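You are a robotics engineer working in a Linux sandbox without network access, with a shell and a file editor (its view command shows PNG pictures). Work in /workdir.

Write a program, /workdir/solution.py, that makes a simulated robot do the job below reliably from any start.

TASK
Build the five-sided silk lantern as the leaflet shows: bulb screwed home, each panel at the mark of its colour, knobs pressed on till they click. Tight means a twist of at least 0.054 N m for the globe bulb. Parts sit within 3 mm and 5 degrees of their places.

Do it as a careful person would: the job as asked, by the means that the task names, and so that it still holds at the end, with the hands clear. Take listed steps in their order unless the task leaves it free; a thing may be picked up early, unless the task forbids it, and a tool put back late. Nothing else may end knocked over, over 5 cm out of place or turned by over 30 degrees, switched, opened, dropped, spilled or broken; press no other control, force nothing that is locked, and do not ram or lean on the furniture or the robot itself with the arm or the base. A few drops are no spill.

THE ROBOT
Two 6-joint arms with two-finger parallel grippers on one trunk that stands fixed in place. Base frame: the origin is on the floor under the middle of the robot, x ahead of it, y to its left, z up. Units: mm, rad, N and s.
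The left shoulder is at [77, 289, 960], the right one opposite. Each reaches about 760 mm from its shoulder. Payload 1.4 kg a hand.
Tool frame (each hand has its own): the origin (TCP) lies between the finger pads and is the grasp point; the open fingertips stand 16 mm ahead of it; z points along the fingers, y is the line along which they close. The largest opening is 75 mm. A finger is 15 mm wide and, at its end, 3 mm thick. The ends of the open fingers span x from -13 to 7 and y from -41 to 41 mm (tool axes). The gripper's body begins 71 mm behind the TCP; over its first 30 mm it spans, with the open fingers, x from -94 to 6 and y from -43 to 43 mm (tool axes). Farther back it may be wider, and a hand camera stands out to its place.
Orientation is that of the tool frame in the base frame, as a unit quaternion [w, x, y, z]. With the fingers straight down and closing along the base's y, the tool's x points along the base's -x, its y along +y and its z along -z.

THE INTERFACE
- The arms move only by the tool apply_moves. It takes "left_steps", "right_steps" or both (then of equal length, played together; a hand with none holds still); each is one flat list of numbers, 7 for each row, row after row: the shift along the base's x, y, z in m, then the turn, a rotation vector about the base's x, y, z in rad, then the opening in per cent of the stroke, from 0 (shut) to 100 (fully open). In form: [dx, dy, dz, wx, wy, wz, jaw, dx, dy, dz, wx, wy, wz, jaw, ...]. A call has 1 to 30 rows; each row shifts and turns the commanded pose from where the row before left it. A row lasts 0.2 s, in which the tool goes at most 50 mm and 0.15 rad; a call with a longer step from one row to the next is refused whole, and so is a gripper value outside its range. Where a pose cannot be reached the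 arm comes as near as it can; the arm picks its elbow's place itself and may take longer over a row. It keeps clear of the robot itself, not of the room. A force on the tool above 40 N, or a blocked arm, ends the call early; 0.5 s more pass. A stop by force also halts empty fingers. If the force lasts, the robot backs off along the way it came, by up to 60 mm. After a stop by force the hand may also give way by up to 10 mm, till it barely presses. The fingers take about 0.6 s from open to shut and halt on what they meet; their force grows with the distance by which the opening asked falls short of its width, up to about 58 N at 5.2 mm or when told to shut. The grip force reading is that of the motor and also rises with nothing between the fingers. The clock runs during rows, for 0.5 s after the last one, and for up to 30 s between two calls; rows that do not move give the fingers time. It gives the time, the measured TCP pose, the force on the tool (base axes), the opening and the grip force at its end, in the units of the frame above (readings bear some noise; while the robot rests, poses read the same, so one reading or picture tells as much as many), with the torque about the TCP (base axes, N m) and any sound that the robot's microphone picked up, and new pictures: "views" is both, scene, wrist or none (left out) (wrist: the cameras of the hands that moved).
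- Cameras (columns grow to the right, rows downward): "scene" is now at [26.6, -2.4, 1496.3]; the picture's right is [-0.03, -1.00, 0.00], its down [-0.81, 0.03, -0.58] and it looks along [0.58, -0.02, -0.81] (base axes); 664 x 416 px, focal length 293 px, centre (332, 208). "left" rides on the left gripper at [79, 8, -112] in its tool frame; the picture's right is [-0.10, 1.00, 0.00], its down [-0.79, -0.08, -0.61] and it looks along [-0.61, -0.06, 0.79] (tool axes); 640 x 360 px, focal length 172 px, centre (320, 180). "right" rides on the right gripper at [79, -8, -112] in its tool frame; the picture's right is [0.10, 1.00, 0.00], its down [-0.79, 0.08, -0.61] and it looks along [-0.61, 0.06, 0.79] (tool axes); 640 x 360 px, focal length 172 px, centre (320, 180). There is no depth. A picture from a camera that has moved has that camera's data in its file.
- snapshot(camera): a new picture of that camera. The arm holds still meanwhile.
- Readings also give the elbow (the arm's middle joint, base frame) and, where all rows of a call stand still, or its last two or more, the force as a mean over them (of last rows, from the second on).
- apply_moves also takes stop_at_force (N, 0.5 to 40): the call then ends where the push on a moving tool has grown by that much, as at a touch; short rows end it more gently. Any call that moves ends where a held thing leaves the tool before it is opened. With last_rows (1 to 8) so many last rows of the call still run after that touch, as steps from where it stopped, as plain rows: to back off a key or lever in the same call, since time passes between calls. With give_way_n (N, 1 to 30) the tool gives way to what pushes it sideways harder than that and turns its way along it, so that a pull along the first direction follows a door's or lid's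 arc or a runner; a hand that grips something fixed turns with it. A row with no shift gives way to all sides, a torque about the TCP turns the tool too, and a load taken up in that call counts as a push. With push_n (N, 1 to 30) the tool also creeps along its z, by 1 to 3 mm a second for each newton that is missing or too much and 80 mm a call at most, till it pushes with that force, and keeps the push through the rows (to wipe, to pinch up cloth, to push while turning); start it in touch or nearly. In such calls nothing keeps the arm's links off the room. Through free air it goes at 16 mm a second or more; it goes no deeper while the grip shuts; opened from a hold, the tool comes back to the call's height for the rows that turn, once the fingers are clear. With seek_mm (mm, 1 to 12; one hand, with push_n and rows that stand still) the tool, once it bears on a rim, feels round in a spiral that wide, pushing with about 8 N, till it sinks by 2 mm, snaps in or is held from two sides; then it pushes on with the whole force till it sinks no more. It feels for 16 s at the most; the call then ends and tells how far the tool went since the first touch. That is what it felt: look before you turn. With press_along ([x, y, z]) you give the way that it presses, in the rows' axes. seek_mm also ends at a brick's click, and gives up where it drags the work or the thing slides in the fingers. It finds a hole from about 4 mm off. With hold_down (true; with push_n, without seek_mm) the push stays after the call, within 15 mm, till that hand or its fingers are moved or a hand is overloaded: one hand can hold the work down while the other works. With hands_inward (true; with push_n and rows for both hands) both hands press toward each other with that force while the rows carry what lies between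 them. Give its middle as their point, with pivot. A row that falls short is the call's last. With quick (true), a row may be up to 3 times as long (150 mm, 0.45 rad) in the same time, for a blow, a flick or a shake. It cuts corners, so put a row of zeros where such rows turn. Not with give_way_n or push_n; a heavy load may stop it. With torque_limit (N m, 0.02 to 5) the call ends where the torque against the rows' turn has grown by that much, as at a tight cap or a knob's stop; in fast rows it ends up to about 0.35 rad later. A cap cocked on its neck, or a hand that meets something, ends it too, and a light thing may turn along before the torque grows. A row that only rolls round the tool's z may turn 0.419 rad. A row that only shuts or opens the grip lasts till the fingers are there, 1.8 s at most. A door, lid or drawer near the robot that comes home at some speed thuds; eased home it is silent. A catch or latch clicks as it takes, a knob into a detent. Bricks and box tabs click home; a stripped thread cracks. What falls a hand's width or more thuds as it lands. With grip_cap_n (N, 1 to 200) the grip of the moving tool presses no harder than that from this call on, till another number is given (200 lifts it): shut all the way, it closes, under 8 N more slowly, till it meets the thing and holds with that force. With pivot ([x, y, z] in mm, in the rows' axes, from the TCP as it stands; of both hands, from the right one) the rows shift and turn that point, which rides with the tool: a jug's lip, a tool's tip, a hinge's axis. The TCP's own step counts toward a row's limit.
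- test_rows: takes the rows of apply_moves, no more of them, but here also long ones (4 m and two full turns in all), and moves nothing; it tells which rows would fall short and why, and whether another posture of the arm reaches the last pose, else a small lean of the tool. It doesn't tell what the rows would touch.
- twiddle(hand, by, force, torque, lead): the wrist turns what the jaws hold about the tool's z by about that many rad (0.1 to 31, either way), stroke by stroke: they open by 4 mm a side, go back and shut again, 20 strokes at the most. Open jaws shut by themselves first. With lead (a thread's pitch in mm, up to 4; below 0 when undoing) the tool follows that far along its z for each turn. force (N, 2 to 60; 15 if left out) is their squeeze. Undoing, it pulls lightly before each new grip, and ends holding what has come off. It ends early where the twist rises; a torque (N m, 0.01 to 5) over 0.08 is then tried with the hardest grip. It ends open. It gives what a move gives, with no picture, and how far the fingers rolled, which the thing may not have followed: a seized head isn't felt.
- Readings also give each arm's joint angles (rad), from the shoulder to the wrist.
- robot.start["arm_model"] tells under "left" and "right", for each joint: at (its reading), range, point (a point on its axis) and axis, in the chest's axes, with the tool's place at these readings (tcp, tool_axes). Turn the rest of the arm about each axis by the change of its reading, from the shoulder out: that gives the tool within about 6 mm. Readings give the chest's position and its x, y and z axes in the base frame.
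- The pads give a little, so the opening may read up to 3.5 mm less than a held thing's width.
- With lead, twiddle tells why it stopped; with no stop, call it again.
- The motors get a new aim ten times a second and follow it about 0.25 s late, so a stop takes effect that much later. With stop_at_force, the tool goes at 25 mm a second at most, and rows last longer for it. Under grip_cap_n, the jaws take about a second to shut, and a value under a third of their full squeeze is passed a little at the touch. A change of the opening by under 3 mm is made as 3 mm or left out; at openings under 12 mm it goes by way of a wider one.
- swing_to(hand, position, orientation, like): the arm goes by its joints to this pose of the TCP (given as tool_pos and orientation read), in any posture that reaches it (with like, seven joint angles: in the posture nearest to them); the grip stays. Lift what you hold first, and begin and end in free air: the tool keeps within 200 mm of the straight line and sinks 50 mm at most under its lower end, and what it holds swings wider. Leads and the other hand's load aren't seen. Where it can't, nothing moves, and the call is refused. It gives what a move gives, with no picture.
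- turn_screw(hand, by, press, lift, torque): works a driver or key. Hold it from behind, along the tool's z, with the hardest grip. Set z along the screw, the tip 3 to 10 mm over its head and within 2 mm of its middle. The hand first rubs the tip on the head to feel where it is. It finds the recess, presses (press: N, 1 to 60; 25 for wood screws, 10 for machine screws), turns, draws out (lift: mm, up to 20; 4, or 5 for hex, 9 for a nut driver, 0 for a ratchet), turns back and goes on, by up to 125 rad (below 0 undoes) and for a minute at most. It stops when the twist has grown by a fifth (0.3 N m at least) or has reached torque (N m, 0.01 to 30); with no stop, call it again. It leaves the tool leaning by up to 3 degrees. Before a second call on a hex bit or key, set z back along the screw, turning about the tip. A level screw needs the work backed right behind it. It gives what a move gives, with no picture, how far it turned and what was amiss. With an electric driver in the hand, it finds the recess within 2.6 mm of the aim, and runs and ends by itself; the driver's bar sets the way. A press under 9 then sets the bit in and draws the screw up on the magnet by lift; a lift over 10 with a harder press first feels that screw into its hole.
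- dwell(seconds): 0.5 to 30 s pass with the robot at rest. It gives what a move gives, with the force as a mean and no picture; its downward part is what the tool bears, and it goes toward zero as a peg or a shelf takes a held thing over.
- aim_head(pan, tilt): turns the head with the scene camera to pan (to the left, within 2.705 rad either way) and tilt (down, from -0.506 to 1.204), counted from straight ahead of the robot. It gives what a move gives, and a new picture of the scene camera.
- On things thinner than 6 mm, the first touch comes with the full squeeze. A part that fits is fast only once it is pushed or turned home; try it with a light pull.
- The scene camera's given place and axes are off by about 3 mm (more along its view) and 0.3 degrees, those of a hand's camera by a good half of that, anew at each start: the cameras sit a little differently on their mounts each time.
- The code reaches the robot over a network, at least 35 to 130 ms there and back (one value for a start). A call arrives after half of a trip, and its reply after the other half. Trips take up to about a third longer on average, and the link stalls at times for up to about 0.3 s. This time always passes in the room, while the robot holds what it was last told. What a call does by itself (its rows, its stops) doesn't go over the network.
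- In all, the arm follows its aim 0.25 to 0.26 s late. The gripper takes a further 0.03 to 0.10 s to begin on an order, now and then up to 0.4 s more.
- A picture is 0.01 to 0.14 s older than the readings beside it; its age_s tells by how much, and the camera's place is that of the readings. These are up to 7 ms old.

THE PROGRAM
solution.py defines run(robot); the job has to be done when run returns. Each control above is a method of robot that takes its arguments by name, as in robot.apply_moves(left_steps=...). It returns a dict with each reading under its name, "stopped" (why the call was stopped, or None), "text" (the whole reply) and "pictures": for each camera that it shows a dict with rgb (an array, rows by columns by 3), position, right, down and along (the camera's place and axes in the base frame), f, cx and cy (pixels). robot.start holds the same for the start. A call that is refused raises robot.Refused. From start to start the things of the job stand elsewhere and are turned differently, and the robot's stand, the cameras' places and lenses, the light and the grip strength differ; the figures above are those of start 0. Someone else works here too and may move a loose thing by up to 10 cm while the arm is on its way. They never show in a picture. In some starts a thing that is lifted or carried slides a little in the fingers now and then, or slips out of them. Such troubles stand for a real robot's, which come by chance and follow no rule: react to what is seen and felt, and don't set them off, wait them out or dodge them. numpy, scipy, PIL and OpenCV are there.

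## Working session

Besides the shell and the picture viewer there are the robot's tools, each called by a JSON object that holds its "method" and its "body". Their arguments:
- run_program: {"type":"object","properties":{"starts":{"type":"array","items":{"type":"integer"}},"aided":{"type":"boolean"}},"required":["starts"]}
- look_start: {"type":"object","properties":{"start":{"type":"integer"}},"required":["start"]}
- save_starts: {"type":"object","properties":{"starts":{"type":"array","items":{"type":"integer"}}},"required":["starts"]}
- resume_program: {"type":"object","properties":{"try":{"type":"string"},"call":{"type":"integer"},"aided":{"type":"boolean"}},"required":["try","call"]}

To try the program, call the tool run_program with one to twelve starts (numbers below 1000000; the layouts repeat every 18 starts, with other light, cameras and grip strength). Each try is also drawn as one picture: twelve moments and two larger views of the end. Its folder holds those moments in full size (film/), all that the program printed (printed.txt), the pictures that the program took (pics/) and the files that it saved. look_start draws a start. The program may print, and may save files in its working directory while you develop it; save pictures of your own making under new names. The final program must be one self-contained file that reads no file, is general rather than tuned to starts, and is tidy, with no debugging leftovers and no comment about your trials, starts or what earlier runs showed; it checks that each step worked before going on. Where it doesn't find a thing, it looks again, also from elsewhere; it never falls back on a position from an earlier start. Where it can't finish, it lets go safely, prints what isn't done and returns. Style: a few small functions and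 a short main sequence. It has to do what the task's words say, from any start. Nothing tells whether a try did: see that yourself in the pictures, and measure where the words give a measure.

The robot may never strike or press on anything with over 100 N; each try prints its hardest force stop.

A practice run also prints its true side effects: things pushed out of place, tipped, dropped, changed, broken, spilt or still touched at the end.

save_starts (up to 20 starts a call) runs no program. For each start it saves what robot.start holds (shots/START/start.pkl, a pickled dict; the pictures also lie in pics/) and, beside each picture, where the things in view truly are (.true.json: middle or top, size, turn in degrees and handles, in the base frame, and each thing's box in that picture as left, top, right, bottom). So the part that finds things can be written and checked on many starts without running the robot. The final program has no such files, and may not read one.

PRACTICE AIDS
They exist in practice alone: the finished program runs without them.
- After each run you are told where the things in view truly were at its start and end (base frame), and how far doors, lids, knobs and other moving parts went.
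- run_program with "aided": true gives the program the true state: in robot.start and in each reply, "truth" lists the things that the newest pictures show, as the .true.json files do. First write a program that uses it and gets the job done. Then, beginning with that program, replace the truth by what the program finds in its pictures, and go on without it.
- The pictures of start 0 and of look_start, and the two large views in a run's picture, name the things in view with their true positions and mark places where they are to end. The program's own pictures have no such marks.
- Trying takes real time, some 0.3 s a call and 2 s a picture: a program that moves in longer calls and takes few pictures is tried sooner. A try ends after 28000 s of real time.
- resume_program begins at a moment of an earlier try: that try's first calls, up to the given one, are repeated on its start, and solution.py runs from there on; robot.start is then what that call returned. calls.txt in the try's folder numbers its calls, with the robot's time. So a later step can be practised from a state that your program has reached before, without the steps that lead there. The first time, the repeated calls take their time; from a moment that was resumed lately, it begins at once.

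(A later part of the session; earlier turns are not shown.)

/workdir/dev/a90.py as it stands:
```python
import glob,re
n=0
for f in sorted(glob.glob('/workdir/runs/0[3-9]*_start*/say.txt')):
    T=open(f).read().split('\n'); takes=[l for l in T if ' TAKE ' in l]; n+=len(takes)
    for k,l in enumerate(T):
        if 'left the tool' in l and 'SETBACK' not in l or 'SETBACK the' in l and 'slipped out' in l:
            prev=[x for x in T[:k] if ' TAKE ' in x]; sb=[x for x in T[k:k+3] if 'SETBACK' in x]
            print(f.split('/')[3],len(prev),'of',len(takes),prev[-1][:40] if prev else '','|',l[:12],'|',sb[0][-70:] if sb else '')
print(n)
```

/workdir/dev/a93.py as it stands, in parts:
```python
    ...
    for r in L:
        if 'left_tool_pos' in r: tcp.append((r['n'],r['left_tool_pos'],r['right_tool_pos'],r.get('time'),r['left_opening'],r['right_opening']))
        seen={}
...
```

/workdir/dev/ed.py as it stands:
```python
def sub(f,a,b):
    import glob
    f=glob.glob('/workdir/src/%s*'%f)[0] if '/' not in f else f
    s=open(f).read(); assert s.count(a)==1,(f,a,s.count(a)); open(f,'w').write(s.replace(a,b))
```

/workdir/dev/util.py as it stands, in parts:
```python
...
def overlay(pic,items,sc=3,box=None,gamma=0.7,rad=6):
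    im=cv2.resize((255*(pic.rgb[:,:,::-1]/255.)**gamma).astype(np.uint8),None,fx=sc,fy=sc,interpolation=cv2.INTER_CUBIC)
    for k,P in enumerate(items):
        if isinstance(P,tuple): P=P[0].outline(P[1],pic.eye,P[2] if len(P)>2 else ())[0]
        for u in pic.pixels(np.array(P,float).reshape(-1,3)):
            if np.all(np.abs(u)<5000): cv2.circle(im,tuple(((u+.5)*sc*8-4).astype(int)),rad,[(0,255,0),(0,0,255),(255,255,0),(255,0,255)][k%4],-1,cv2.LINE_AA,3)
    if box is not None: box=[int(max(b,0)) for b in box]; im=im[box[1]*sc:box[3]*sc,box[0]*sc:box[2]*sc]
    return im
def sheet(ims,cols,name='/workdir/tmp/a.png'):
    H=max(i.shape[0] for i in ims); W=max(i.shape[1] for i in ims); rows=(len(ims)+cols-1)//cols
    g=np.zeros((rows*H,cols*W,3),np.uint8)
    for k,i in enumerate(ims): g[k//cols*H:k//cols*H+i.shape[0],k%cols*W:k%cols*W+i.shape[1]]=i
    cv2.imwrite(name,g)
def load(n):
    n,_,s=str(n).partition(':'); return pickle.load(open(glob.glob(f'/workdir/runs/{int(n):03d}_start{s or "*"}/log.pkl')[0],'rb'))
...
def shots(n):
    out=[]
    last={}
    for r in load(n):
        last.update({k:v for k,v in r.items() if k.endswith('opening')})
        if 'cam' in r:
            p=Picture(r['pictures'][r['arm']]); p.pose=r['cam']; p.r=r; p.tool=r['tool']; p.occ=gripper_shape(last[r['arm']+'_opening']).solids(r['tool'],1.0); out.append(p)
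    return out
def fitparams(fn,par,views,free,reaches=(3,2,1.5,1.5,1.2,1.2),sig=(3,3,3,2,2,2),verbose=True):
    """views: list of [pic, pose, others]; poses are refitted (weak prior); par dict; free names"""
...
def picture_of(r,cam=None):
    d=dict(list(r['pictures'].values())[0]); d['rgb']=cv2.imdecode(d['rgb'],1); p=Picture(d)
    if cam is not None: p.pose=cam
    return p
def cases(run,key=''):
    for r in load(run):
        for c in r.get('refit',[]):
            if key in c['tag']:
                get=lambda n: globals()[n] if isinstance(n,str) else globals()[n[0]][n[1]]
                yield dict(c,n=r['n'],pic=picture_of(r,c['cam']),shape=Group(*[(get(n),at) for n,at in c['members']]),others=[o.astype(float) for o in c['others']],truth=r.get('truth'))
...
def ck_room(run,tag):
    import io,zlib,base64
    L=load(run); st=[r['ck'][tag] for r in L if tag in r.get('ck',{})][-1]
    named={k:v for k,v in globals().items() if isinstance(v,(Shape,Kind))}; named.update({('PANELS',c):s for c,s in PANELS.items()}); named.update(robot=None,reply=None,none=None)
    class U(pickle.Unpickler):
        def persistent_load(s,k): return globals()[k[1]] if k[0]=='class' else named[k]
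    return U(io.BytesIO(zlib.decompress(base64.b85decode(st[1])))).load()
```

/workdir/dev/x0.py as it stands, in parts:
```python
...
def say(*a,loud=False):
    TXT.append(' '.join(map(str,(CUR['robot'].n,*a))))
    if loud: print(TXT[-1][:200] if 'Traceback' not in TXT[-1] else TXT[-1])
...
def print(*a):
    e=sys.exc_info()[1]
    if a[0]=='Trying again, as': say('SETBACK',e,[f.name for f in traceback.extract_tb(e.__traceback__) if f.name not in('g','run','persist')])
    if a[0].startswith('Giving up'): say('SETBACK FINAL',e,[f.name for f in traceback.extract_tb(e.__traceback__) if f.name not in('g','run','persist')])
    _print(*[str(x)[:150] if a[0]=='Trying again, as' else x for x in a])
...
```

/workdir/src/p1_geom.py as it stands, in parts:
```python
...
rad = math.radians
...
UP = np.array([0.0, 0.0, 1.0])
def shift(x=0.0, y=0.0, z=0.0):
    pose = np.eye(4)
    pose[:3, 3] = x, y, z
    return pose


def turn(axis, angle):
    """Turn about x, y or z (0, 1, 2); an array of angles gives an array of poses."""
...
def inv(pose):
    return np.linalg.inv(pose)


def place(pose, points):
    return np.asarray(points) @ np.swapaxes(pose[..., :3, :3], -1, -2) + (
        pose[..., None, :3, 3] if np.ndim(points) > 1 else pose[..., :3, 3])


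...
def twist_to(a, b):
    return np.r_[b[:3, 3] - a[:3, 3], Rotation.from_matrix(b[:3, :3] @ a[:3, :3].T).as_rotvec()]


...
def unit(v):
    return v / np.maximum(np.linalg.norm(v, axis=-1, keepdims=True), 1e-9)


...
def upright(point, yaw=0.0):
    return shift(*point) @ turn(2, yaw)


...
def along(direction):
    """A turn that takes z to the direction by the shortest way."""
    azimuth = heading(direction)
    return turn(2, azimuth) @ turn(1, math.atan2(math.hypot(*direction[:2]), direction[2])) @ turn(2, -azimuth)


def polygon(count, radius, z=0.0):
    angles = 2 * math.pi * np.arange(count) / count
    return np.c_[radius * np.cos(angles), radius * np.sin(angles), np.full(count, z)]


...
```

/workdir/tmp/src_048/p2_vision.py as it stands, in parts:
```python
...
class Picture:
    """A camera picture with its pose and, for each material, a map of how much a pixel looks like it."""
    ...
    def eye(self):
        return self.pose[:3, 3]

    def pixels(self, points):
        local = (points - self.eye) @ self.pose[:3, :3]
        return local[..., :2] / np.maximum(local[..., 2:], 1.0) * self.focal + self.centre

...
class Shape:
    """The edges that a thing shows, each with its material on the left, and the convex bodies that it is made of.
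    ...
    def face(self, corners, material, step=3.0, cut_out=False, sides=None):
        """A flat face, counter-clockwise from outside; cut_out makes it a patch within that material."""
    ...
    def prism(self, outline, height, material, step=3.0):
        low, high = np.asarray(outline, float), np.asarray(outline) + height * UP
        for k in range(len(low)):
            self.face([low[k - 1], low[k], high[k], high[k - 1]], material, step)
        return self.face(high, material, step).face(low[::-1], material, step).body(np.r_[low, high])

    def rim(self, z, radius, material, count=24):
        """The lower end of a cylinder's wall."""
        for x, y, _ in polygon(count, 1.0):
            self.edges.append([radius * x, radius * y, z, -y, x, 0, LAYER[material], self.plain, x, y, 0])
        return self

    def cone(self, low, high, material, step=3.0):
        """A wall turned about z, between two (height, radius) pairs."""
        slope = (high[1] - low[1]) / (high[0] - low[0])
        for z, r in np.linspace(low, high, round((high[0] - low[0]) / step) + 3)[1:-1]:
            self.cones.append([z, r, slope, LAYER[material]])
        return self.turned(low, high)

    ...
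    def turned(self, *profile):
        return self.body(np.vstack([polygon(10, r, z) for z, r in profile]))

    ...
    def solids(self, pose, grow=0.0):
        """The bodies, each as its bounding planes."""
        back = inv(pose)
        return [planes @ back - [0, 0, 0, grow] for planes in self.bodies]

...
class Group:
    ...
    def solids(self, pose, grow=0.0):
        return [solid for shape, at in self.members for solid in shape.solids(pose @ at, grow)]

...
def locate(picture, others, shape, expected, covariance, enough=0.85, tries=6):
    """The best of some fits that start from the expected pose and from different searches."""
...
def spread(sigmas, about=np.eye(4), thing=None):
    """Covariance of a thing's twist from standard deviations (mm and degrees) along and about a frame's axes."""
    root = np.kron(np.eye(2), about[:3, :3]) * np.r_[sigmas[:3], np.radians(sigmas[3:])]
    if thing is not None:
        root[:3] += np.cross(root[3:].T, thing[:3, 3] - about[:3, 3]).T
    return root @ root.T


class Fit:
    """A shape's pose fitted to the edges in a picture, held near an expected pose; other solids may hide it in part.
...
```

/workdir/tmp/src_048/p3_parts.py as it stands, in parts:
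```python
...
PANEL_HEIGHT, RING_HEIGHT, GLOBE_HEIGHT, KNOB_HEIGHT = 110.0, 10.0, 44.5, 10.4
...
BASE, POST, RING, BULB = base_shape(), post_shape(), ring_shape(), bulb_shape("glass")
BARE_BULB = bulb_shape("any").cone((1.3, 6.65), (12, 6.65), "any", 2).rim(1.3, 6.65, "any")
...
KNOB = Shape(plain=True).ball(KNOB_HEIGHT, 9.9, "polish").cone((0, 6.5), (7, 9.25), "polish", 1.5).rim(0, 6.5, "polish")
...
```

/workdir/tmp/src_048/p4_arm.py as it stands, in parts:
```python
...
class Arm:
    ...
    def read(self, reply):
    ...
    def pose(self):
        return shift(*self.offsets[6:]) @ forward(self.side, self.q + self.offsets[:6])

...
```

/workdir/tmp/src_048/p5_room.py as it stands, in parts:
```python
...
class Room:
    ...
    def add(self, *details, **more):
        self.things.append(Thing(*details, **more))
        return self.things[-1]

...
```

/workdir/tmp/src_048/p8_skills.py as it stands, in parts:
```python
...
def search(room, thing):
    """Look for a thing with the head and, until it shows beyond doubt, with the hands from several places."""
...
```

View /workdir/tmp/a.png

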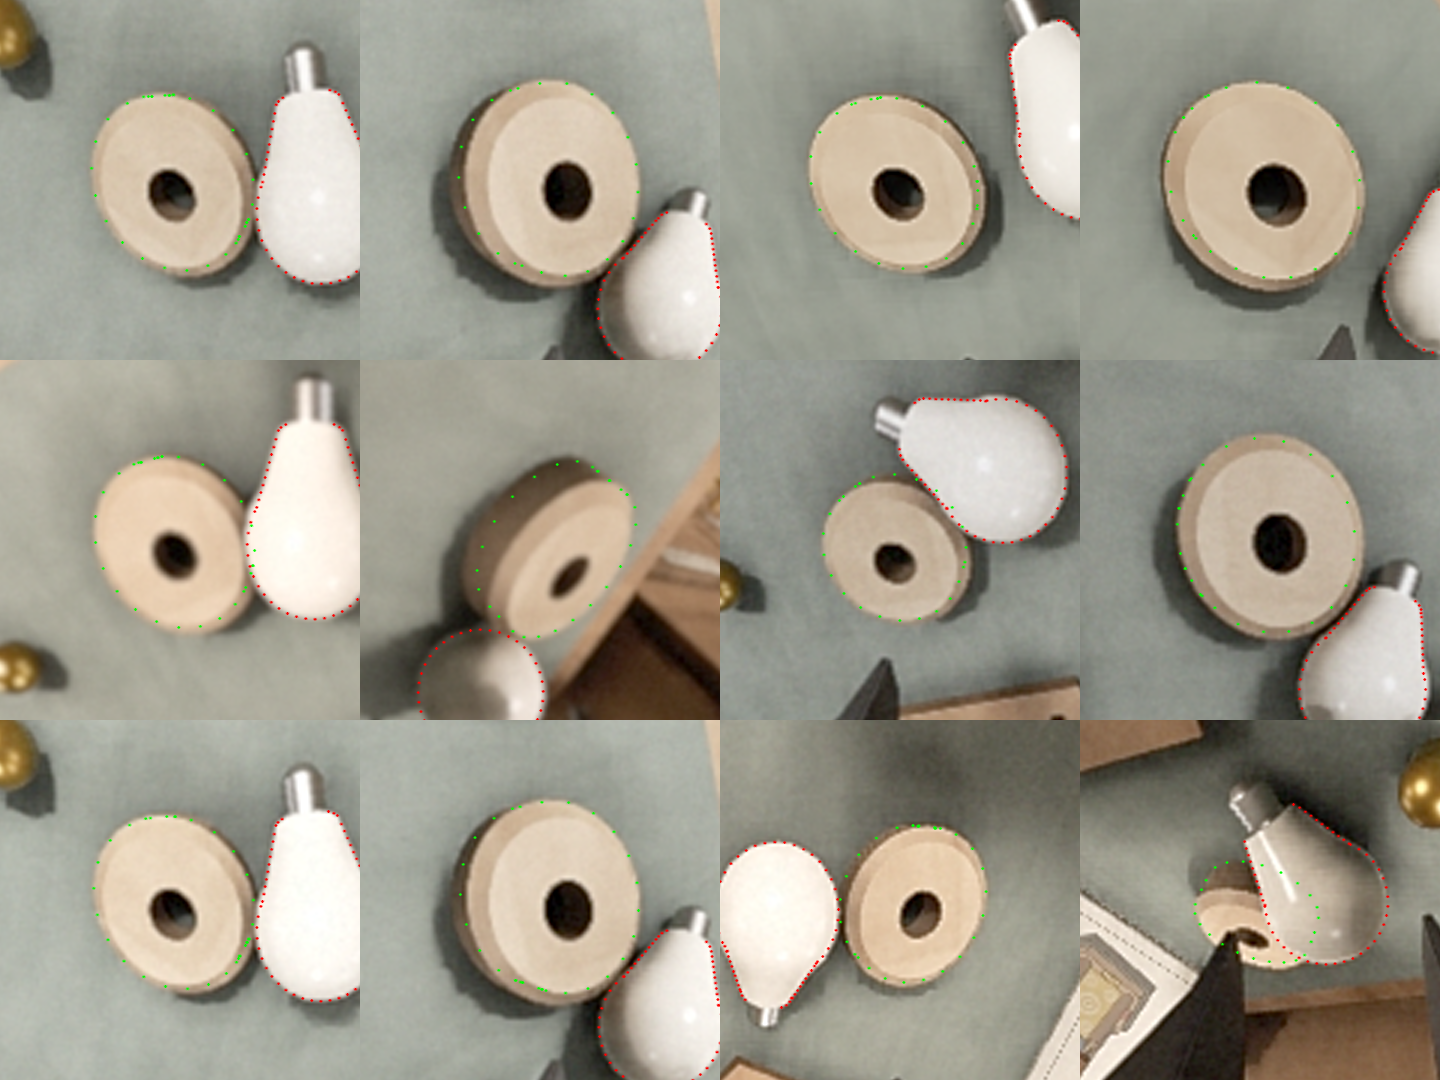

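```bash
cd /workdir/dev; cat > a99.py <<'E'
from util import *
def holder(r,h1,rt,h,rh):
    s=Shape().cone((0,r),(h1,r),'any',2).rim(0,r,'any',40).rim(h1,r,'any',40).turned((h1,r),(h,rt))
    s.face(polygon(30,rt,h),'any',9).face(polygon(14,rh,h),'any',9,cut_out=True)
    return s
views=[]
for run in '48:13 45:0 48:20 48:1 45:13 48:4 45:1 45:14 45:15 48:30 48:29 45:16'.split():
    room=ck_room(run,'s3'); H=room.holder.pose
    for c in list(cases(run,'see bulb'))[:3]:
        pic=c['pic']; oth=BULB.solids(c['pose'],1)+[o for o in c['others'] if len(o)<20]
        f=locate(pic,oth,holder(27,15,23,19,7),H,spread((5,5,.3,.05,.05,1)))
        if f.count>60 and f.share>.5: views.append([pic,f.pose,oth])
print(len(views))
par=dict(r=27,h1=15,rt=23,h=19,rh=7)
for k in range(2): fitparams(holder,par,views,list(par),sig=(5,5,1.0,.5,.5,.1))
ims=[]
for pic,P,oth in views[::2][:12]:
    u=pic.pixels(P[:3,3]).clip(45,[595,315]); ims.append(overlay(pic,[(holder(**par),P,oth)],3,[u[0]-45,u[1]-45,u[0]+45,u[1]+45]))
sheet(ims,4)
E
python a99.py
```

```text
10Traceback (most recent call last):
  File "/workdir/dev/a99.py", line 15, in <module>
    for k in range(2): fitparams(holder,par,views,list(par),sig=(5,5,1.0,.5,.5,.1))
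                       ~~~~~~~~~^^^^^^^^^^^^^^^^^^^^^^^^^^^^^^^^^^^^^^^^^^^^^^^^^^^
  File "/workdir/dev/util.py", line 44, in fitparams
    f=Fit.__new__(Fit); f.pose=P; A,gap,ql=f.measure(pic,oth,S,reach); A=A[:,:6]
                                  ^^^^^^^^
ValueError: too many values to unpack (expected 3)
```

View /workdir/tmp/a.png

```text
The path /workdir/tmp/a.png does not exist. Please provide a valid path.
```

```bash
cd /workdir/dev; sed -i 's/A,gap,ql=f.measure(pic,oth,S,reach)/A,gap,ql,_=f.measure(pic,oth,S,reach)/' util.py; sed -i 's/f.count>60 and f.share>.5/f.count>45 and f.share>.4/' a99.py; python a99.py
```

```text
24
{'r': (26.25, 0.05), 'h1': (13.49, 0.13), 'rt': (22.39, 0.04), 'h': (18.04, 0.12), 'rh': (7.78, 0.03)} 1639 1800 0.19
{'r': (26.27, 0.05), 'h1': (13.48, 0.12), 'rt': (22.39, 0.04), 'h': (17.9, 0.12), 'rh': (7.78, 0.03)} 1644 1799 0.18
```

View /workdir/tmp/a.png

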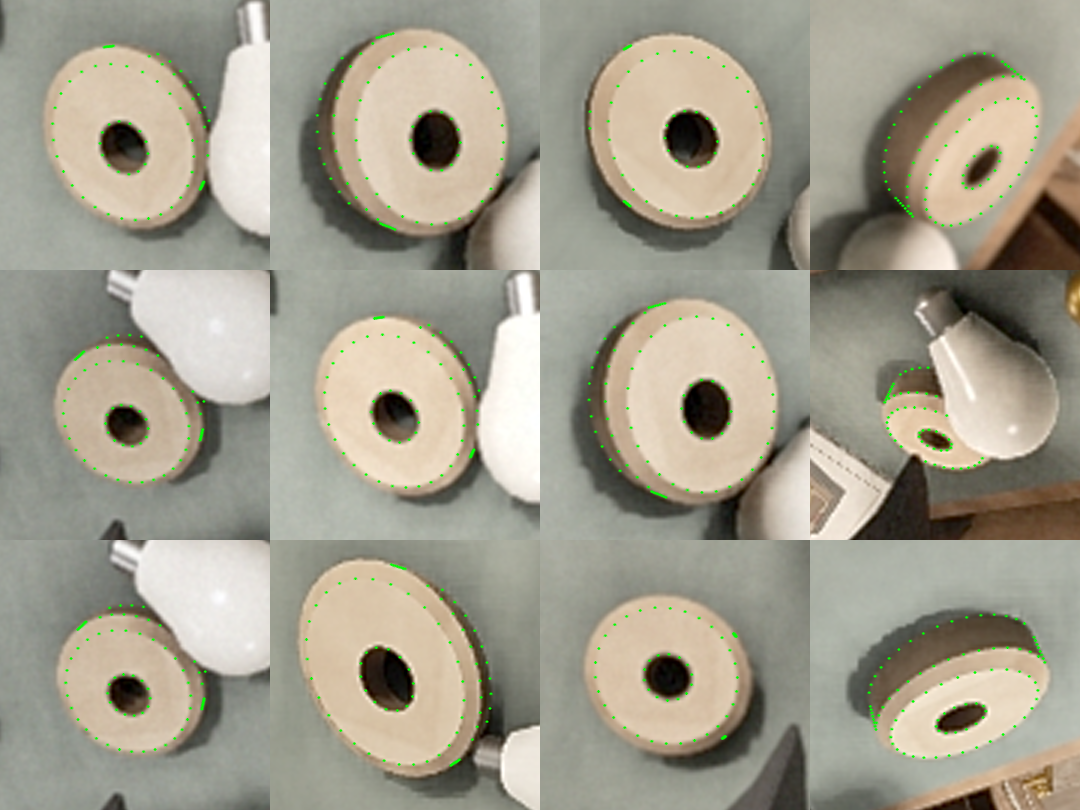

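```bash
cd /workdir/dev; cat > t.py <<'E'
from ed import sub
sub('p3','HOLDER = Shape(plain=True).prism(polygon(20, 25), 15, "gold", 9)','HOLDER = Shape(plain=True).prism(polygon(20, 26.3), 13.5, "gold", 9).prism(polygon(20, 22.4), 18, "gold", 9)')
E
python t.py; cat > b1.py <<'E'
from util import *
# held bulb, own view: old fit vs colour-blind multi-start
ims=[]; out=[]
for d in sorted(glob.glob('/workdir/runs/04[0258]_start*')):
    run='%d:%s'%(int(d.split('/')[-1][:3]),d.split('start')[1]); L=load(run); k=0; seen=set()
    for r in L:
        for c in r.get('refit',[]):
            if 'held bulb' in c['tag'] and c['tag'][0]==[*r['pictures']][0][0] and c['members'][0][0]=='BULB' and r['n'] not in seen:
                seen.add(r['n']); pic=picture_of(r,c['cam']); 
                if np.linalg.norm(place(c['E'],GLOBE_HEIGHT*UP)-pic.eye)>160: continue
                k+=1
                if k>3: break
                out.append(dict(run=run,n=r['n'],k=k,pic=pic,E=c['E'],pose=c['pose'],share=c['share'],others=[o.astype(float) for o in c['others']],side=c['tag'][0],truth=r.get('truth')))
for o in out:
    o['rgb']=o['pic'].rgb.astype(np.uint8); p=o.pop('pic'); o['cam']=p.pose; o['f']=p.focal; o['c']=p.centre
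pickle.dump(out,open('/workdir/tmp/ownbulb.pkl','wb')); print(len(out))
E
python b1.py; cat > b2.py <<'E'
from util import *
def pic_of(o):
    p=Picture(dict(rgb=o['rgb'],f=o['f'],cx=o['c'][0]+.5,cy=o['c'][1]+.5,position=o['cam'][:3,3],right=o['cam'][:3,0],down=o['cam'][:3,1],along=o['cam'][:3,2])); return p
def tool_of(o):
    s=1 if o['side']=='l' else -1
    M=shift(79,8*s,-112); M[:3,:3]=Rotation.from_matrix(np.c_[[-.1*s,1,0],[-.79,-.08*s,-.61],[-.61,-.06*s,.79]]).as_matrix(); return o['cam']@inv(M)
if __name__=='__main__':
    ims=[]
    for o in pickle.load(open('/workdir/tmp/ownbulb.pkl','rb')):
        if o['k']!=int(sys.argv[1]): continue
        pic=pic_of(o); T=tool_of(o); E=o['E']; G=T.copy(); G[:3,3]=place(E,GLOBE_HEIGHT*UP)
        doubt=spread((3,1.5,3,5,3,5),G,E); t0=time.time()
        lateral=along(unit(G[:3,3]-pic.eye)); 
        fits=[Fit(pic,o['others'],BARE_BULB,E,doubt,shift(*G[:3,3])@lateral@turn(2,rad(a))@inv(lateral)@shift(*-G[:3,3])@E,(4,3,2,1.5,1.5)) for a in range(-16,17,8)]
        f=max(fits,key=lambda f:f.share)
        d=twist_to(inv(T)@E@shift(z=GLOBE_HEIGHT),inv(T)@f.pose@shift(z=GLOBE_HEIGHT))*[1,1,1,57.3,57.3,57.3]; d0=twist_to(inv(T)@E@shift(z=GLOBE_HEIGHT),inv(T)@o['pose']@shift(z=GLOBE_HEIGHT))*[1,1,1,57.3,57.3,57.3]
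        print(o['run'],o['n'],'old %.2f'%o['share'],d0.round(1),'new %d %.2f'%(f.count,f.share),d.round(1),'%.2fs'%(time.time()-t0))
        u=pic.pixels(G[:3,3]); ims.append(overlay(pic,[(BARE_BULB,f.pose,o['others'])],2,[u[0]-55,u[1]-70,u[0]+55,u[1]+40]))
    sheet(ims,7)
E
python b2.py 1
```

```text
81
40:0 47 old 0.65 [-0.1 -0.6  0.5  1.5 -3.4 -1.1] new 66 0.82 [-0.5 -0.3 -1.3  2.6 -1.  -2.2] 0.07s
40:10 44 old 0.46 [-0.3 -0.1  0.   0.  -0.   0. ] new 36 0.92 [-1.5 -0.6  2.  -0.  -0.  -0. ] 0.06s
40:2 48 old 0.63 [-0.3 -0.2 -0.3  0.  -0.  -0. ] new 33 0.87 [-0.7 -0.4  1.3 -0.  -0.  -0. ] 0.07s
40:6 35 old 0.81 [-0.7 -0.3 -0.   0.1 -0.6 -0. ] new 68 0.85 [-1.4 -0.3  1.1  1.1 -1.7  0.3] 0.07s
40:7 44 old 0.92 [-0.1 -0.1 -0.   0.  -0.  -0. ] new 35 0.90 [-0.3 -0.2  0.3  0.   0.   0. ] 0.07s
40:9 41 old 0.74 [-0.3 -0.2  0.5  0.7 -5.4 -0.2] new 56 0.73 [-1.9  0.3  2.5  3.  -2.4 -0.5] 0.07s
42:11 50 old 0.81 [-0.5 -0.3  0.   0.4 -0.4 -0.3] new 68 0.86 [-0.7 -0.2  0.6  1.6 -2.1 -0.1] 0.07s
42:12 42 old 0.65 [ 0.8 -0.   0.1  0.   0.2 -0. ] new 33 0.80 [ 1.1 -0.1 -0.   0.   0.   0. ] 0.06s
42:4 49 old 0.60 [-0.2  0.5  0.  -0.2 -0.1  0.1] new 50 0.70 [-0.1  0.9  0.  -0.3 -0.3 -1. ] 0.07s
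42:5 48 old 0.57 [-0.4  1.1 -0.1 -0.3  0.9 -0.9] new 39 0.65 [-0.1  1.1 -0.7 -1.7 -1.3 -1.9] 0.07s
42:8 36 old 0.80 [-0.7 -0.  -0.2  0.1  0.6  0.2] new 63 0.89 [-0.6 -0.   0.  -1.9  4.8 -8.6] 0.07s
45:0 71 old 0.60 [ 2.5 -0.5  1.3  2.8 -2.7 -2.6] new 64 0.80 [ 1.  -0.1  0.5  3.7 -0.5 -4.1] 0.08s
45:1 71 old 0.69 [ 0.6 -1.  -0.3  0.1 -1.3  0.4] new 62 0.82 [ 1.  -0.7 -0.7  2.  -2.4  1.2] 0.07s
45:13 49 old 0.46 [ 6.  -1.3  0.4  1.3  3.8 -0.6] new 50 0.69 [-3.1  0.8  2.2  4.2 -3.3  1.6] 0.08s
45:14 49 old 0.75 [-0.6  0.3 -0.  -0.2 -0.6  0.1] new 64 0.81 [ 0.   0.5 -0.7 -1.4 -2.2 -1.9] 0.07s
45:15 50 old 0.80 [-0.  -0.3 -0.   0.2 -0.1 -0.2] new 67 0.86 [-0.4 -0.3  0.5  0.3 -1.9 -0.7] 0.07s
45:16 49 old 0.67 [ 0.1 -0.4  0.   0.1  0.  -0. ] new 34 0.87 [-0.4 -0.6  0.9 -0.   0.  -0. ] 0.06s
45:17 52 old 0.59 [-1.3  0.8 -0.3 -0.4 -0.2  1.5] new 44 0.60 [1.6 0.2 1.  0.7 0.8 1.7] 0.08s
45:4 51 old 0.67 [ 1.5  0.4  0.2 -0.5 -2.1  0.5] new 52 0.70 [ 0.   0.6  0.8 -1.7 -1.3 -0.5] 0.07s
48:1 80 old 0.68 [-0.7 -0.9 -0.8  0.4 -1.  -0.1] new 60 0.81 [-0.2 -0.6 -1.5  2.  -1.7  0.4] 0.07s
48:13 65 old 0.54 [ 5.5 -1.5  0.3  1.5  3.8 -0.8] new 44 0.62 [-2.9 -0.7 -2.1 -7.5 -1.1  6.3] 0.07s
48:17 68 old 0.56 [ 0.2  0.4 -0.4 -0.9 -4.   1.3] new 44 0.61 [-0.   0.2  1.4 -0.9 -0.4  1.6] 0.06s
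48:20 86 old 0.66 [ 1.3  0.2 -0.5 -0.1  0.5  0. ] new 29 0.80 [ 0.7  0.2  2.4  0.   0.  -0. ] 0.06s
48:26 102 old 0.44 [-0.6 -0.1 -0.1  0.1 -0.1 -0.3] new 52 0.71 [ 1.7  1.  -1.  -2.5 -2.  -1. ] 0.06s
48:29 69 old 0.73 [-0.1 -0.5 -0.1 -0.2 -0.   0.2] new 63 0.85 [ 1.2 -0.7 -1.7  0.3 -2.3  2.3] 0.06s
48:30 88 old 0.45 [ 0.4  0.2  0.1 -0.   0.1 -0. ] new 25 0.63 [-0.5  0.   3.   0.   0.  -0. ] 0.06s
48:4 114 old 0.64 [-0.3  0.7 -0.4 -0.2 -1.  -0.7] new 47 0.66 [ 0.1  0.8 -1.1 -1.4 -1.  -0.9] 0.06s
```

View /workdir/tmp/a.png

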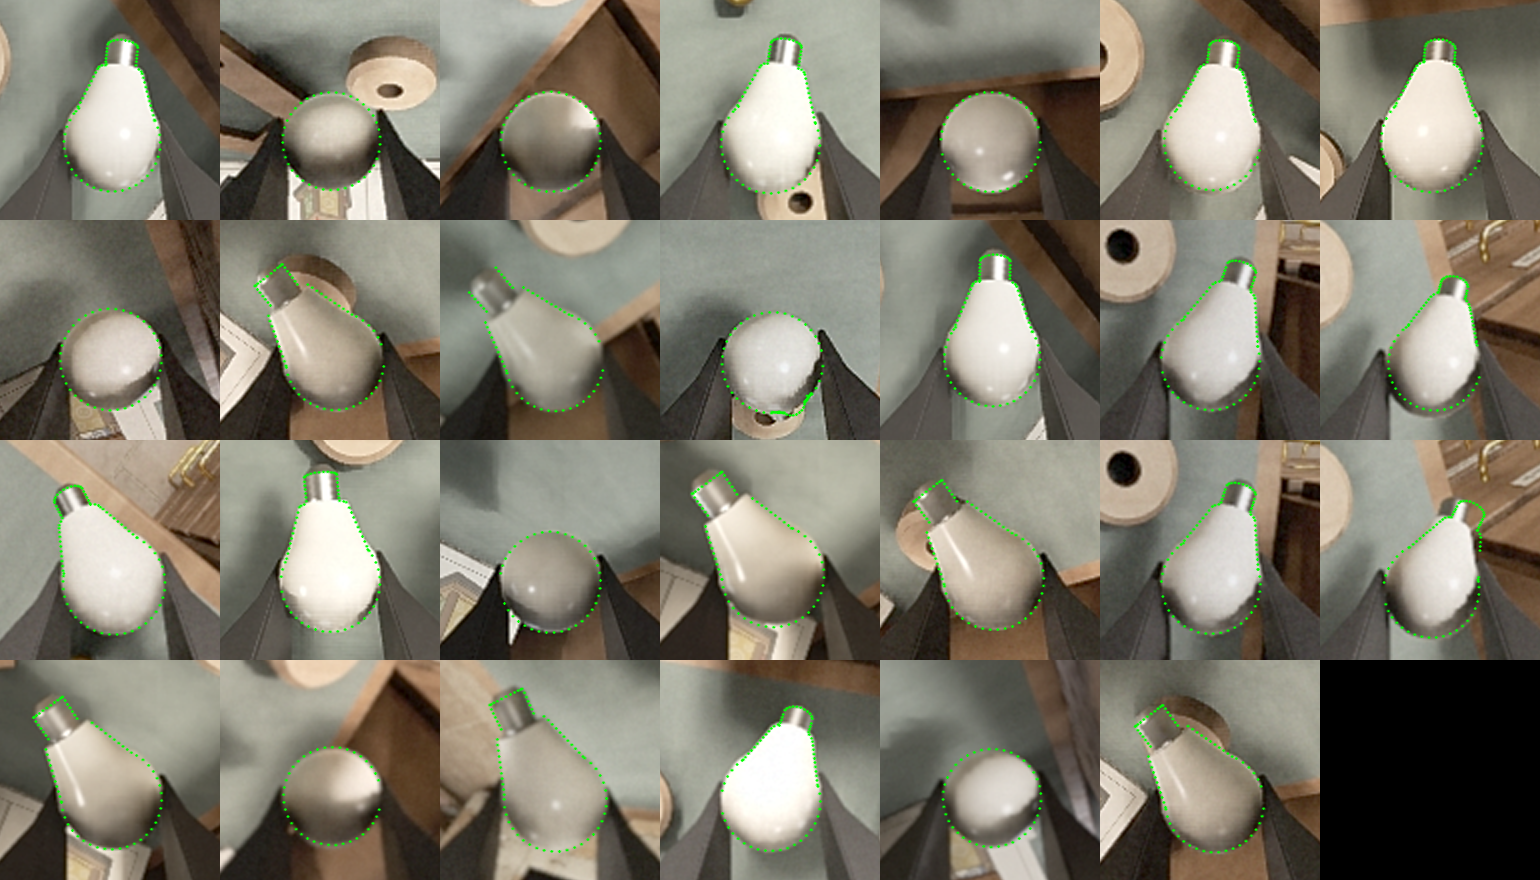

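```bash
cd /workdir/dev; python a90.py; cat > b3.py <<'E'
from util import *
import re
for f in sorted(glob.glob('/workdir/runs/0[3-9]*_start*/say.txt')):
    T=open(f).read().split('\n')
    ns=[int(l.split()[0]) for l in T if 'left the tool' in l and 'SETBACK' not in l]
    if not ns: continue
    L=pickle.load(open(f.replace('say.txt','log.pkl'),'rb'))
    for n in ns:
        tk=[l for l in T if ' TAKE ' in l and int(l.split()[0])<n][-1]; a='left' if ' left ' in tk else 'right'; key=re.search(r'TAKE (\w+)',tk).group(1)
        g=[l for l in T if 'gripped' in l and int(l.split()[0])<n][-1]; g0=int(g.split()[0])
        print(f.split('/')[3],tk[:70])
        for r in L:
            if g0<=r['n']<=n and a+'_tool_pos' in r and (r['n']in(g0,n,n-1)): print('    ',r['n'],'t%.1f'%r['time'],r[a+'_tool_pos'],r[a+'_opening'],r.get('heard'),r.get('stopped'))
        for r in L:
            if r['n']>n and things if False else r['n']>n and [t for t in r.get('truth') or [] if key in t['name']]:
                print('     after',r['n'],[(t['centre'],t.get('tilt')) for t in r['truth'] if key in t['name']]); break
E
python b3.py
```

```text
032_start1 2 of 12 25 TAKE bulb left cost 0.7 lean 24 50 [3 | 131   [apply | ose is now the measured one ['screw_bulb', 'follow', 'follow', 'play']
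036_start3 1 of 1 11 TAKE base right cost 0.0 lean 0 0 [33 | 32   [apply_ | ack_off', 'back_off', 'withdraw', 'glide', 'follow', 'follow', 'play']
038_start10 13 of 15 506 TAKE knob left cost 0.6 lean 10 10 [ | 517   [apply | _in', 'bring', 'put', 'withdraw', 'glide', 'follow', 'follow', 'play']
038_start10 14 of 15 519 TAKE knob left cost 0.6 lean 10 10 [ | 552   [apply |  ['set_knob', 'build_in', 'press', 'bear', 'follow', 'follow', 'play']
038_start10 15 of 15 555 TAKE knob right cost 0.5 lean 0 1 [3 | 593   [apply | persist', 'back_off', 'withdraw', 'glide', 'follow', 'follow', 'play']
040_start10 12 of 20 504 TAKE ring left cost 0.2 lean 10 10 [ | 518   [apply |  'bring', 'put', 'go', 'travel', 'travel', 'follow', 'follow', 'play']
042_start5 15 of 21 550 TAKE knob left cost 0.6 lean 10 10 [ | 566   [apply |  'bring', 'put', 'go', 'travel', 'travel', 'follow', 'follow', 'play']
045_start14 16 of 19 629 TAKE knob right cost 0.6 lean 10 10  | 647   [apply |  'bring', 'put', 'go', 'travel', 'travel', 'follow', 'follow', 'play']
045_start16 7 of 20 294 TAKE post right cost 0.2 lean 20 20  | 305   [apply | _in', 'bring', 'put', 'withdraw', 'glide', 'follow', 'follow', 'play']
048_start29 14 of 24 503 TAKE ring right cost 0.4 lean 10 10  | 512   [apply | _in', 'bring', 'put', 'withdraw', 'glide', 'follow', 'follow', 'play']
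048_start29 19 of 24 678 TAKE knob right cost 0.6 lean 0 0 [3 | 700   [apply |  'bring', 'put', 'go', 'travel', 'travel', 'follow', 'follow', 'play']
684
032_start1 25 TAKE bulb left cost 0.7 lean 24 50 [361.1 322.9 745.6]
     36 t90.9 [400.9, 311.1, 763.4] 39.0 None None
     130 t261.5 [219.2, 486.3, 1001.2] 53.8 None None
     131 t262.9 [219.2, 486.3, 1001.2] 53.8 None stopped in row 5 (right hand): the held thing left the tool; the commanded pose is now the measured one
     after 132 [([372.0, -112.0, 818.0], 0)]
036_start3 11 TAKE base right cost 0.0 lean 0 0 [339.3 -151.7 740.8]
     20 t65.4 [344.0, -147.7, 793.5] 32.9 None None
     31 t82.8 [334.8, -118.9, 799.9] 30.2 None None
     32 t87.0 [352.9, -144.2, 799.9] 0.0 None stopped in row 19 (right hand): the held thing left the tool; the commanded pose is now the measured one
038_start10 506 TAKE knob left cost 0.6 lean 10 10 [321.0 255.0 740.3]
     516 t852.4 [318.3, 246.0, 764.3] 17.0 None None
     517 t853.8 [320.6, 243.8, 793.5] 0.0 None stopped in row 3 (left hand): the held thing left the tool; the commanded pose is now the measured one
     after 518 [([311.0, 77.0, 750.0], 0), ([334.0, 134.0, 750.0], 0), ([322.0, 252.0, 750.0], 0)]
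038_start10 519 TAKE knob left cost 0.6 lean 10 10 [277.6 326.8 740.1]
     528 t869.3 [278.1, 328.1, 763.7] 17.3 None None
     551 t900.3 [306.4, 22.4, 914.4] 17.0 None None
     552 t901.8 [309.8, 18.6, 931.2] 0.0 None stopped in row 6 (left hand): the held thing left the tool; the commanded pose is now the measured one
     after 553 [([311.0, 77.0, 750.0], 0), ([334.0, 134.0, 750.0], 0), ([322.0, 252.0, 750.0], 0)]
038_start10 555 TAKE knob right cost 0.5 lean 0 1 [332.3 137.3 740.4]
     566 t925.4 [330.0, 147.6, 774.6] 17.0 None None
     592 t963.4 [268.7, -63.5, 925.6] 17.0 None None
     593 t964.7 [271.9, -62.4, 939.9] 0.0 None stopped in row 3 (right hand): the held thing left the tool; the commanded pose is now the measured one
040_start10 504 TAKE ring left cost 0.2 lean 10 10 [456.9 239.0 740.1]
     515 t867.0 [435.6, 288.7, 755.0] 34.0 None None
     518 t871.4 [453.2, 171.3, 896.5] 0.0 None stopped in row 5 (left hand): the held thing left the tool; the commanded pose is now the measured one
     after 519 [([478.0, 194.0, 745.0], 0)]
042_start5 550 TAKE knob left cost 0.6 lean 10 10 [316.0 219.9 740.0]
     563 t939.5 [312.2, 203.5, 762.9] 17.9 None None
     566 t944.4 [351.6, -12.0, 975.6] 0.0 thud stopped in row 11 (left hand): the held thing left the tool; the commanded pose is now the measured one
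     after 567 [([271.0, 33.0, 750.0], 0), ([341.0, 55.0, 750.0], 0), ([344.0, 112.0, 750.0], 0)]
045_start14 629 TAKE knob right cost 0.6 lean 10 10 [299.0 66.6 739.8]
     644 t1071.4 [291.9, 58.6, 761.9] 17.6 None None
     647 t1075.3 [334.1, 11.2, 948.7] 0.0 thud stopped in row 6 (right hand): the held thing left the tool; the commanded pose is now the measured one
     after 648 [([392.0, -30.0, 749.0], 81), ([239.0, 60.0, 750.0], 0), ([330.0, -189.0, 905.0], 0)]
045_start16 294 TAKE post right cost 0.2 lean 20 20 [554.3 -435.1 758.5]
     304 t530.1 [553.3, -430.0, 855.9] 21.5 None None
     305 t531.9 [553.5, -429.9, 898.9] 0.0 None stopped in row 6 (right hand): the held thing left the tool; the commanded pose is now the measured one
     after 306 [([453.0, -73.0, 832.0], 0), ([386.0, -20.0, 832.0], 0), ([424.0, -152.0, 832.0], 0), ([316.0, -68.0, 832.0], 0), ([551.0, -433.0, 816.0], 3)]
048_start29 503 TAKE ring right cost 0.4 lean 10 10 [501.3 96.6 740.1]
     511 t913.1 [464.1, 46.9, 756.2] 34.0 None None
     512 t914.8 [465.1, 47.2, 792.0] 0.0 None stopped in row 5 (right hand): the held thing left the tool; the commanded pose is now the measured one
     after 513 [([499.0, 89.0, 745.0], 0)]
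048_start29 678 TAKE knob right cost 0.6 lean 0 0 [346.2 76.1 740.1]
     697 t1188.7 [344.4, 74.9, 764.3] 17.6 None None
     700 t1192.6 [408.2, 25.5, 955.0] 0.0 thud stopped in row 7 (right hand): the held thing left the tool; the commanded pose is now the measured one
     after 701 [([367.0, 10.0, 750.0], 0), ([406.0, -67.0, 905.0], 0), ([330.0, 169.0, 749.0], 81)]
```

```bash
cd /workdir/dev; grep -n "knob" ../runs/045_start14/say.txt | awk -F: '$2+0>=647' | cut -c1-150 | head -40;  grep -n "knob" ../runs/048_start29/say.txt | awk -F: '$2+0>=700' | cut -c1-150 | head -60
```

```text
440:647 SETBACK the right arm was stopped: stopped in row 6 (right hand): the held thing left the tool; the commanded pose is now the measured one ['s
441:651 TAKE knob right cost 0.8 lean 10 10 [298.2 68.4 739.7]
442:653     r see knob 0/0.00 [0.0 0.0 0.0 0.0 0.0 0.0] BAD
443:653 SETBACK the knob is not where it was ['set_knob', 'build_in', 'bring', 'take', 'close_in', 'approach', 'sight']
444:657   spot knob [401.0 -25.1 739.8] 0.58
445:657 TAKE knob right cost 1.2 lean 10 10 [248.9 64.1 739.8]
446:659     r see knob 29/0.66 [0.8 0.8 1.1 0.1 -0.0 -0.0] 
447:661     r see knob 28/0.62 [-0.9 -0.5 0.6 -0.0 -0.0 0.1] 
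449:670     r see knob 19/0.42 [-0.1 -0.3 2.9 0.2 -0.1 -0.0] 
451:674     r held knob 35/0.88 [-0.6 -0.0 -0.0 0.0 -0.0 -0.0] 
453:676     r held knob 30/0.75 [-0.2 0.0 -0.0 -0.0 -0.0 -0.0] 
456:679     r held knob 27/0.68 [-0.0 0.0 -0.0 -0.0 -0.0 -0.0] 
464:686     r held knob 27/0.66 [-0.0 0.1 -0.0 -0.0 0.0 -0.0] 
476:701    truth knob [-9.7 99.6 9.0] y10 t81; knob [72.6 0.1 165.0] y-99 t0; knob [22.0 -68.1 165.0] y173 t0; knob [-59.1 -42.1 165.0] y0 t0;
478:701 SETBACK no grasp takes the knob to its place ['set_knob', 'build_in', 'bring', 'next_move']
479:703   spot knob [400.4 -26.9 739.8] 0.41
480:703 SETBACK no grasp takes the knob to its place ['set_knob', 'build_in', 'bring', 'next_move']
481:704   spot knob [400.2 -26.3 739.8] 0.29
482:705   spot knob [401.0 -25.3 739.8] 0.30
483:707   spot knob [397.8 -21.8 739.8] 0.24
484:709   spot knob [396.9 -24.5 739.8] 0.26
485:711   spot knob [396.6 -26.1 739.8] 0.14
486:714   spot knob [236.6 164.7 739.8] 0.10
487:716   spot knob [576.0 409.4 740.1] 0.17
488:718   spot knob [597.3 -175.0 739.9] 0.17
489:718 SETBACK no grasp takes the knob to its place ['set_knob', 'build_in', 'bring', 'next_move']
490:720   spot knob [400.2 -26.6 739.8] 0.23
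491:721   spot knob [400.2 -27.0 739.8] 0.21
492:723   spot knob [300.8 -288.4 739.7] 0.22
493:725   spot knob [235.8 84.3 739.8] 0.12
494:727   spot knob [554.2 -63.9 740.0] 0.50
495:727 TAKE knob right cost 2.0 lean 30 30 [554.2 -63.9 740.0]
496:730     r see knob 8/0.36 [11.0 -34.3 12.9 -0.1 -0.7 -2.4] BAD
497:730 SETBACK the knob is not where it was ['set_knob', 'build_in', 'bring', 'take', 'close_in', 'approach', 'sight']
498:734   spot knob [400.6 -25.6 739.8] 0.21
499:735   spot knob [401.1 -25.1 739.8] 0.21
500:737   spot knob [396.9 -24.4 739.9] 0.18
501:739   spot knob [238.1 18.0 739.8] 0.17
502:741   spot knob [397.9 -24.9 739.9] 0.18
503:744   spot knob [241.3 -211.6 739.7] 0.09
495:700 SETBACK the right arm was stopped: stopped in row 7 (right hand): the held thing left the tool; the commanded pose is now the measured one ['s
496:704 TAKE knob right cost 0.8 lean 10 10 [347.5 79.2 740.1]
497:706     r see knob 0/0.00 [0.0 0.0 0.0 0.0 0.0 0.0] BAD
498:706 SETBACK the knob is not where it was ['set_knob', 'build_in', 'bring', 'take', 'close_in', 'approach', 'sight']
499:710   spot knob [329.1 168.1 740.1] 0.65
500:710 TAKE knob right cost 1.2 lean 20 20 [329.1 168.1 740.1]
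501:712     r see knob 29/0.67 [2.9 -1.9 0.2 -0.0 -0.0 -0.3] 
502:715     r see knob 27/0.62 [-1.6 -0.5 0.4 -0.0 -0.0 0.1] 
504:728     r see knob 17/0.65 [-0.4 0.3 1.7 0.1 -0.0 0.0] 
505:730 SETBACK the fingers missed the knob ['set_knob', 'build_in', 'bring', 'take']
506:732 TAKE knob right cost 1.2 lean 20 20 [328.0 167.7 740.1]
507:734     r see knob 17/0.40 [1.3 0.4 -0.9 0.0 -0.1 -0.0] BAD
508:734 SETBACK the knob is not where it was ['set_knob', 'build_in', 'bring', 'take', 'close_in', 'approach', 'sight']
509:738   spot knob [329.3 168.2 740.1] 0.49
510:738 TAKE knob right cost 1.3 lean 20 20 [329.3 168.2 740.1]
511:740     r see knob 25/0.56 [0.4 -1.1 0.2 -0.1 0.1 -0.1] 
512:743     r see knob 32/0.76 [-1.8 0.2 -0.0 -0.1 0.0 -0.0] 
514:752     r see knob 14/0.51 [-0.3 0.1 2.0 0.0 -0.1 0.0] 
515:754 SETBACK the fingers missed the knob ['set_knob', 'build_in', 'bring', 'take']
516:756 TAKE knob right cost 1.5 lean 20 20 [328.2 168.4 740.1]
517:758     r see knob 34/0.76 [0.3 3.5 -0.1 0.4 -0.1 -0.1] 
518:760     r see knob 27/0.62 [-0.0 -0.5 -0.1 0.1 0.0 -0.0] 
520:773     r see knob 19/0.73 [-0.6 -0.9 0.4 0.0 0.0 0.0] 
522:780     r held knob 13/0.38 [-2.9 1.0 -0.0 -0.0 -0.0 0.0] BAD
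524:782     r held knob 18/0.51 [-1.3 0.4 -0.0 -0.0 -0.0 -0.0] 
527:785     r held knob 18/0.50 [-0.1 -0.0 -0.0 0.0 -0.0 0.0] 
535:800     r held knob 18/0.50 [0.2 0.1 -0.0 -0.0 0.0 0.0] 
544:815     r held knob 19/0.52 [-0.2 0.1 -0.0 -0.0 0.0 -0.0] 
549:817     r held knob 20/0.55 [0.0 0.1 -0.0 -0.0 0.0 -0.0] 
557:826     r held knob 16/0.44 [0.0 -0.0 -0.0 -0.0 0.0 0.0] 
565:837     r held knob 19/0.51 [0.1 -0.0 -0.0 -0.0 0.0 0.0] 
574:853     r held knob 19/0.51 [-0.1 0.0 -0.0 -0.0 -0.0 0.0] 
579:855     r held knob 17/0.48 [0.0 -0.0 -0.0 -0.0 0.0 0.0] 
587:865     r held knob 16/0.44 [0.2 -0.0 0.0 0.0 0.0 0.0] 
595:878     r held knob 17/0.47 [-0.2 -0.1 -0.0 -0.0 0.0 0.0] 
604:890     r held knob 20/0.53 [0.2 -0.0 -0.0 0.0 -0.0 0.0] 
609:893     r held knob 19/0.48 [0.0 0.1 -0.0 -0.0 0.0 -0.0] 
617:905     r held knob 18/0.50 [-0.0 0.0 -0.0 -0.0 0.0 -0.0] 
623:918 SETBACK the knob does not go in ['set_knob', 'build_in', 'bring', 'put', 'enter']
625:920 SETBACK no grasp takes the knob to its place ['set_knob', 'build_in', 'bring', 'next_move']
626:920 SETBACK FINAL no grasp takes the knob to its place []
627:921     r held knob 19/0.52 [-0.2 -0.2 -0.0 -0.0 0.0 0.0] 
629:923     r held knob 17/0.55 [-0.2 -0.3 -0.0 0.0 0.0 0.0] 
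```

```bash
cd /workdir/dev; cat > b4.py <<'E'
import glob,re,numpy as np
for f in sorted(glob.glob('/workdir/runs/0[3-9]*_start*/say.txt')):
    if int(f.split('/')[3][:3])<38: continue
    T=open(f).read().split('\n'); out=[]; arm=None; k=0; nt=0
    for l in T:
        m=re.search(r'TAKE (?:\w+ )?(panel|post|knob|ring|bulb) (\w)',l)
        if m: arm=m.group(2); k=0; nt+=1
        m=re.search(r'(\w) held (?:\w+ )?(panel|post|knob|ring) (\d+)/(\S+) \[(.*)\] *(BAD)?',l)
        if m:
            k+=1; d=np.array(m.group(5).split(),float)
            if not m.group(6) and float(m.group(4))>.55 and (np.linalg.norm(d[:3])>{'panel':3.5,'post':3.5,'knob':1.6,'ring':4}[m.group(2)]) and (k>1 or m.group(2)!='ring'): out.append('%s%s#%d(%s)'%(m.group(2),'' if m.group(1)==arm else '*',k,' '.join('%.0f'%x for x in d[[0,2,4]])))
        if 'left the tool' in l and 'SETBACK' in l: out.append('DROP')
    if nt>8: print(f.split('/')[3],nt,*out[:9])
E
python b4.py
```

```text
038_start10 15 DROP DROP DROP
038_start2 14 panel*#1(7 5 2)
038_start6 12 post#3(4 0 1) post#1(5 -1 3)
039_start2 14
039_start3 17 knob#1(2 0 0)
040_start0 21 post#7(4 0 -0) panel*#1(4 -1 0)
040_start10 20 post#1(4 0 2) panel*#1(3 10 -4) DROP knob#1(-2 -0 -0)
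040_start2 18 knob#2(2 0 0)
040_start6 18
040_start7 21
040_start9 18 knob#1(3 0 0)
042_start11 18 knob#1(2 0 0) knob#1(2 0 0)
042_start12 17
042_start5 21 DROP
042_start8 17 knob#1(2 0 0)
045_start0 18 post#1(5 -1 1)
045_start1 16
045_start13 12
045_start14 19 panel*#1(3 6 -1) DROP
045_start15 17
045_start16 20 DROP post#51(2 -3 4) post#151(1 -1 1)
045_start17 13 post#1(2 -4 4)
045_start4 9 post#1(6 -1 1) panel*#1(11 -30 18)
048_start1 16
048_start17 20 knob#1(2 0 0)
048_start20 17 panel*#1(4 2 1) knob#1(2 0 0) knob#1(2 0 -0) knob#1(2 0 0)
048_start26 21 post*#4(2 10 -0) knob#1(2 0 0)
048_start29 24 post*#4(-6 2 -2) post*#8(-3 12 -2) DROP knob#1(2 0 0) knob#1(2 0 0) DROP
048_start30 17 knob#1(2 0 -0)
```

```bash
cd /workdir/dev; cat > b5.py <<'E'
from util import *
LYING_KNOB=shift(z=6.5*math.sin(rad(81)))@turn(1,rad(81))
print(place(LYING_KNOB,KNOB_HEIGHT*UP))
ims=[]
for run,lo,hi in (('48:29',712,773),('48:29',680,695),('48:30',640,700)):
    for c in cases(run,'see knob'):
        if not lo<=c['n']<=hi or c['count']<10: continue
        pic=c['pic']; ctr=place(c['pose'],KNOB_HEIGHT*UP)
        if np.linalg.norm(ctr-pic.eye)<150: continue
        res=[]
        for yaw,rest in [(-1,np.eye(4))]+[(y,LYING_KNOB) for y in range(0,360,15)]:
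            P=turn(2,rad(yaw))@rest; P=shift(*(ctr-place(P,KNOB_HEIGHT*UP)))@P
            f=Fit(pic,c['others'],KNOB,P,spread((2,2,2,.1,.1,4),upright(ctr),P),reaches=(3,2,1.5,1.5)); res.append((f.share,yaw,f))
        b=max(res[1:],key=lambda r:r[0])
        print(run,c['n'],'d%.0f'%np.linalg.norm(ctr-pic.eye),'upright %.2f'%res[0][0],'lying %.2f'%b[0],b[1],' '.join('%d'%(100*r[0]) for r in res[1:]))
        u=pic.pixels(ctr); box=[u[0]-22,u[1]-22,u[0]+22,u[1]+22]; ims.append(overlay(pic,[(KNOB,b[2].pose)],5,box))
sheet(ims,7)
E
python b5.py
```

```text
[10.27  0.    8.05]
48:29 712 d189 upright 0.65 lying 0.83 120 43 63 64 57 52 62 69 63 83 63 58 75 79 64 48 51 69 62 64 70 76 66 54 47
48:29 715 d177 upright 0.62 lying 0.75 45 48 51 51 74 58 66 67 51 57 66 52 55 59 72 64 72 57 51 66 71 65 52 58 54
48:29 734 d195 upright 0.42 lying 0.84 300 59 58 49 48 69 58 72 71 55 61 41 58 66 67 50 51 68 55 51 79 84 69 68 55
48:29 740 d191 upright 0.52 lying 0.75 285 60 55 64 73 72 62 64 60 53 59 56 66 64 55 63 68 56 65 68 75 53 41 47 70
48:29 743 d178 upright 0.79 lying 0.85 285 52 62 56 59 58 69 73 61 77 70 65 74 70 70 60 70 69 71 82 85 72 50 40 44
48:29 758 d197 upright 0.69 lying 0.82 75 59 69 72 58 64 81 67 53 67 65 75 74 72 69 71 55 66 63 60 71 75 75 63 52
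48:29 760 d179 upright 0.61 lying 0.83 210 56 71 52 77 73 54 65 60 70 55 59 63 73 68 82 62 68 60 48 46 55 65 63 60
48:29 680 d189 upright 0.68 lying 0.85 165 55 57 62 57 53 62 64 63 84 70 81 85 83 60 53 78 64 38 39 53 44 64 57 71
48:29 683 d178 upright 0.53 lying 0.80 120 60 49 62 61 68 70 75 75 79 78 76 77 61 61 59 47 40 52 50 69 67 69 47 53
48:30 660 d195 upright 0.86 lying 0.69 120 45 52 47 52 47 49 53 59 68 59 59 60 50 38 43 50 54 52 52 68 48 54 56 56
48:30 663 d176 upright 0.76 lying 0.77 120 40 56 63 57 55 56 52 67 77 59 60 61 59 51 41 50 49 50 45 51 52 45 56 57
```

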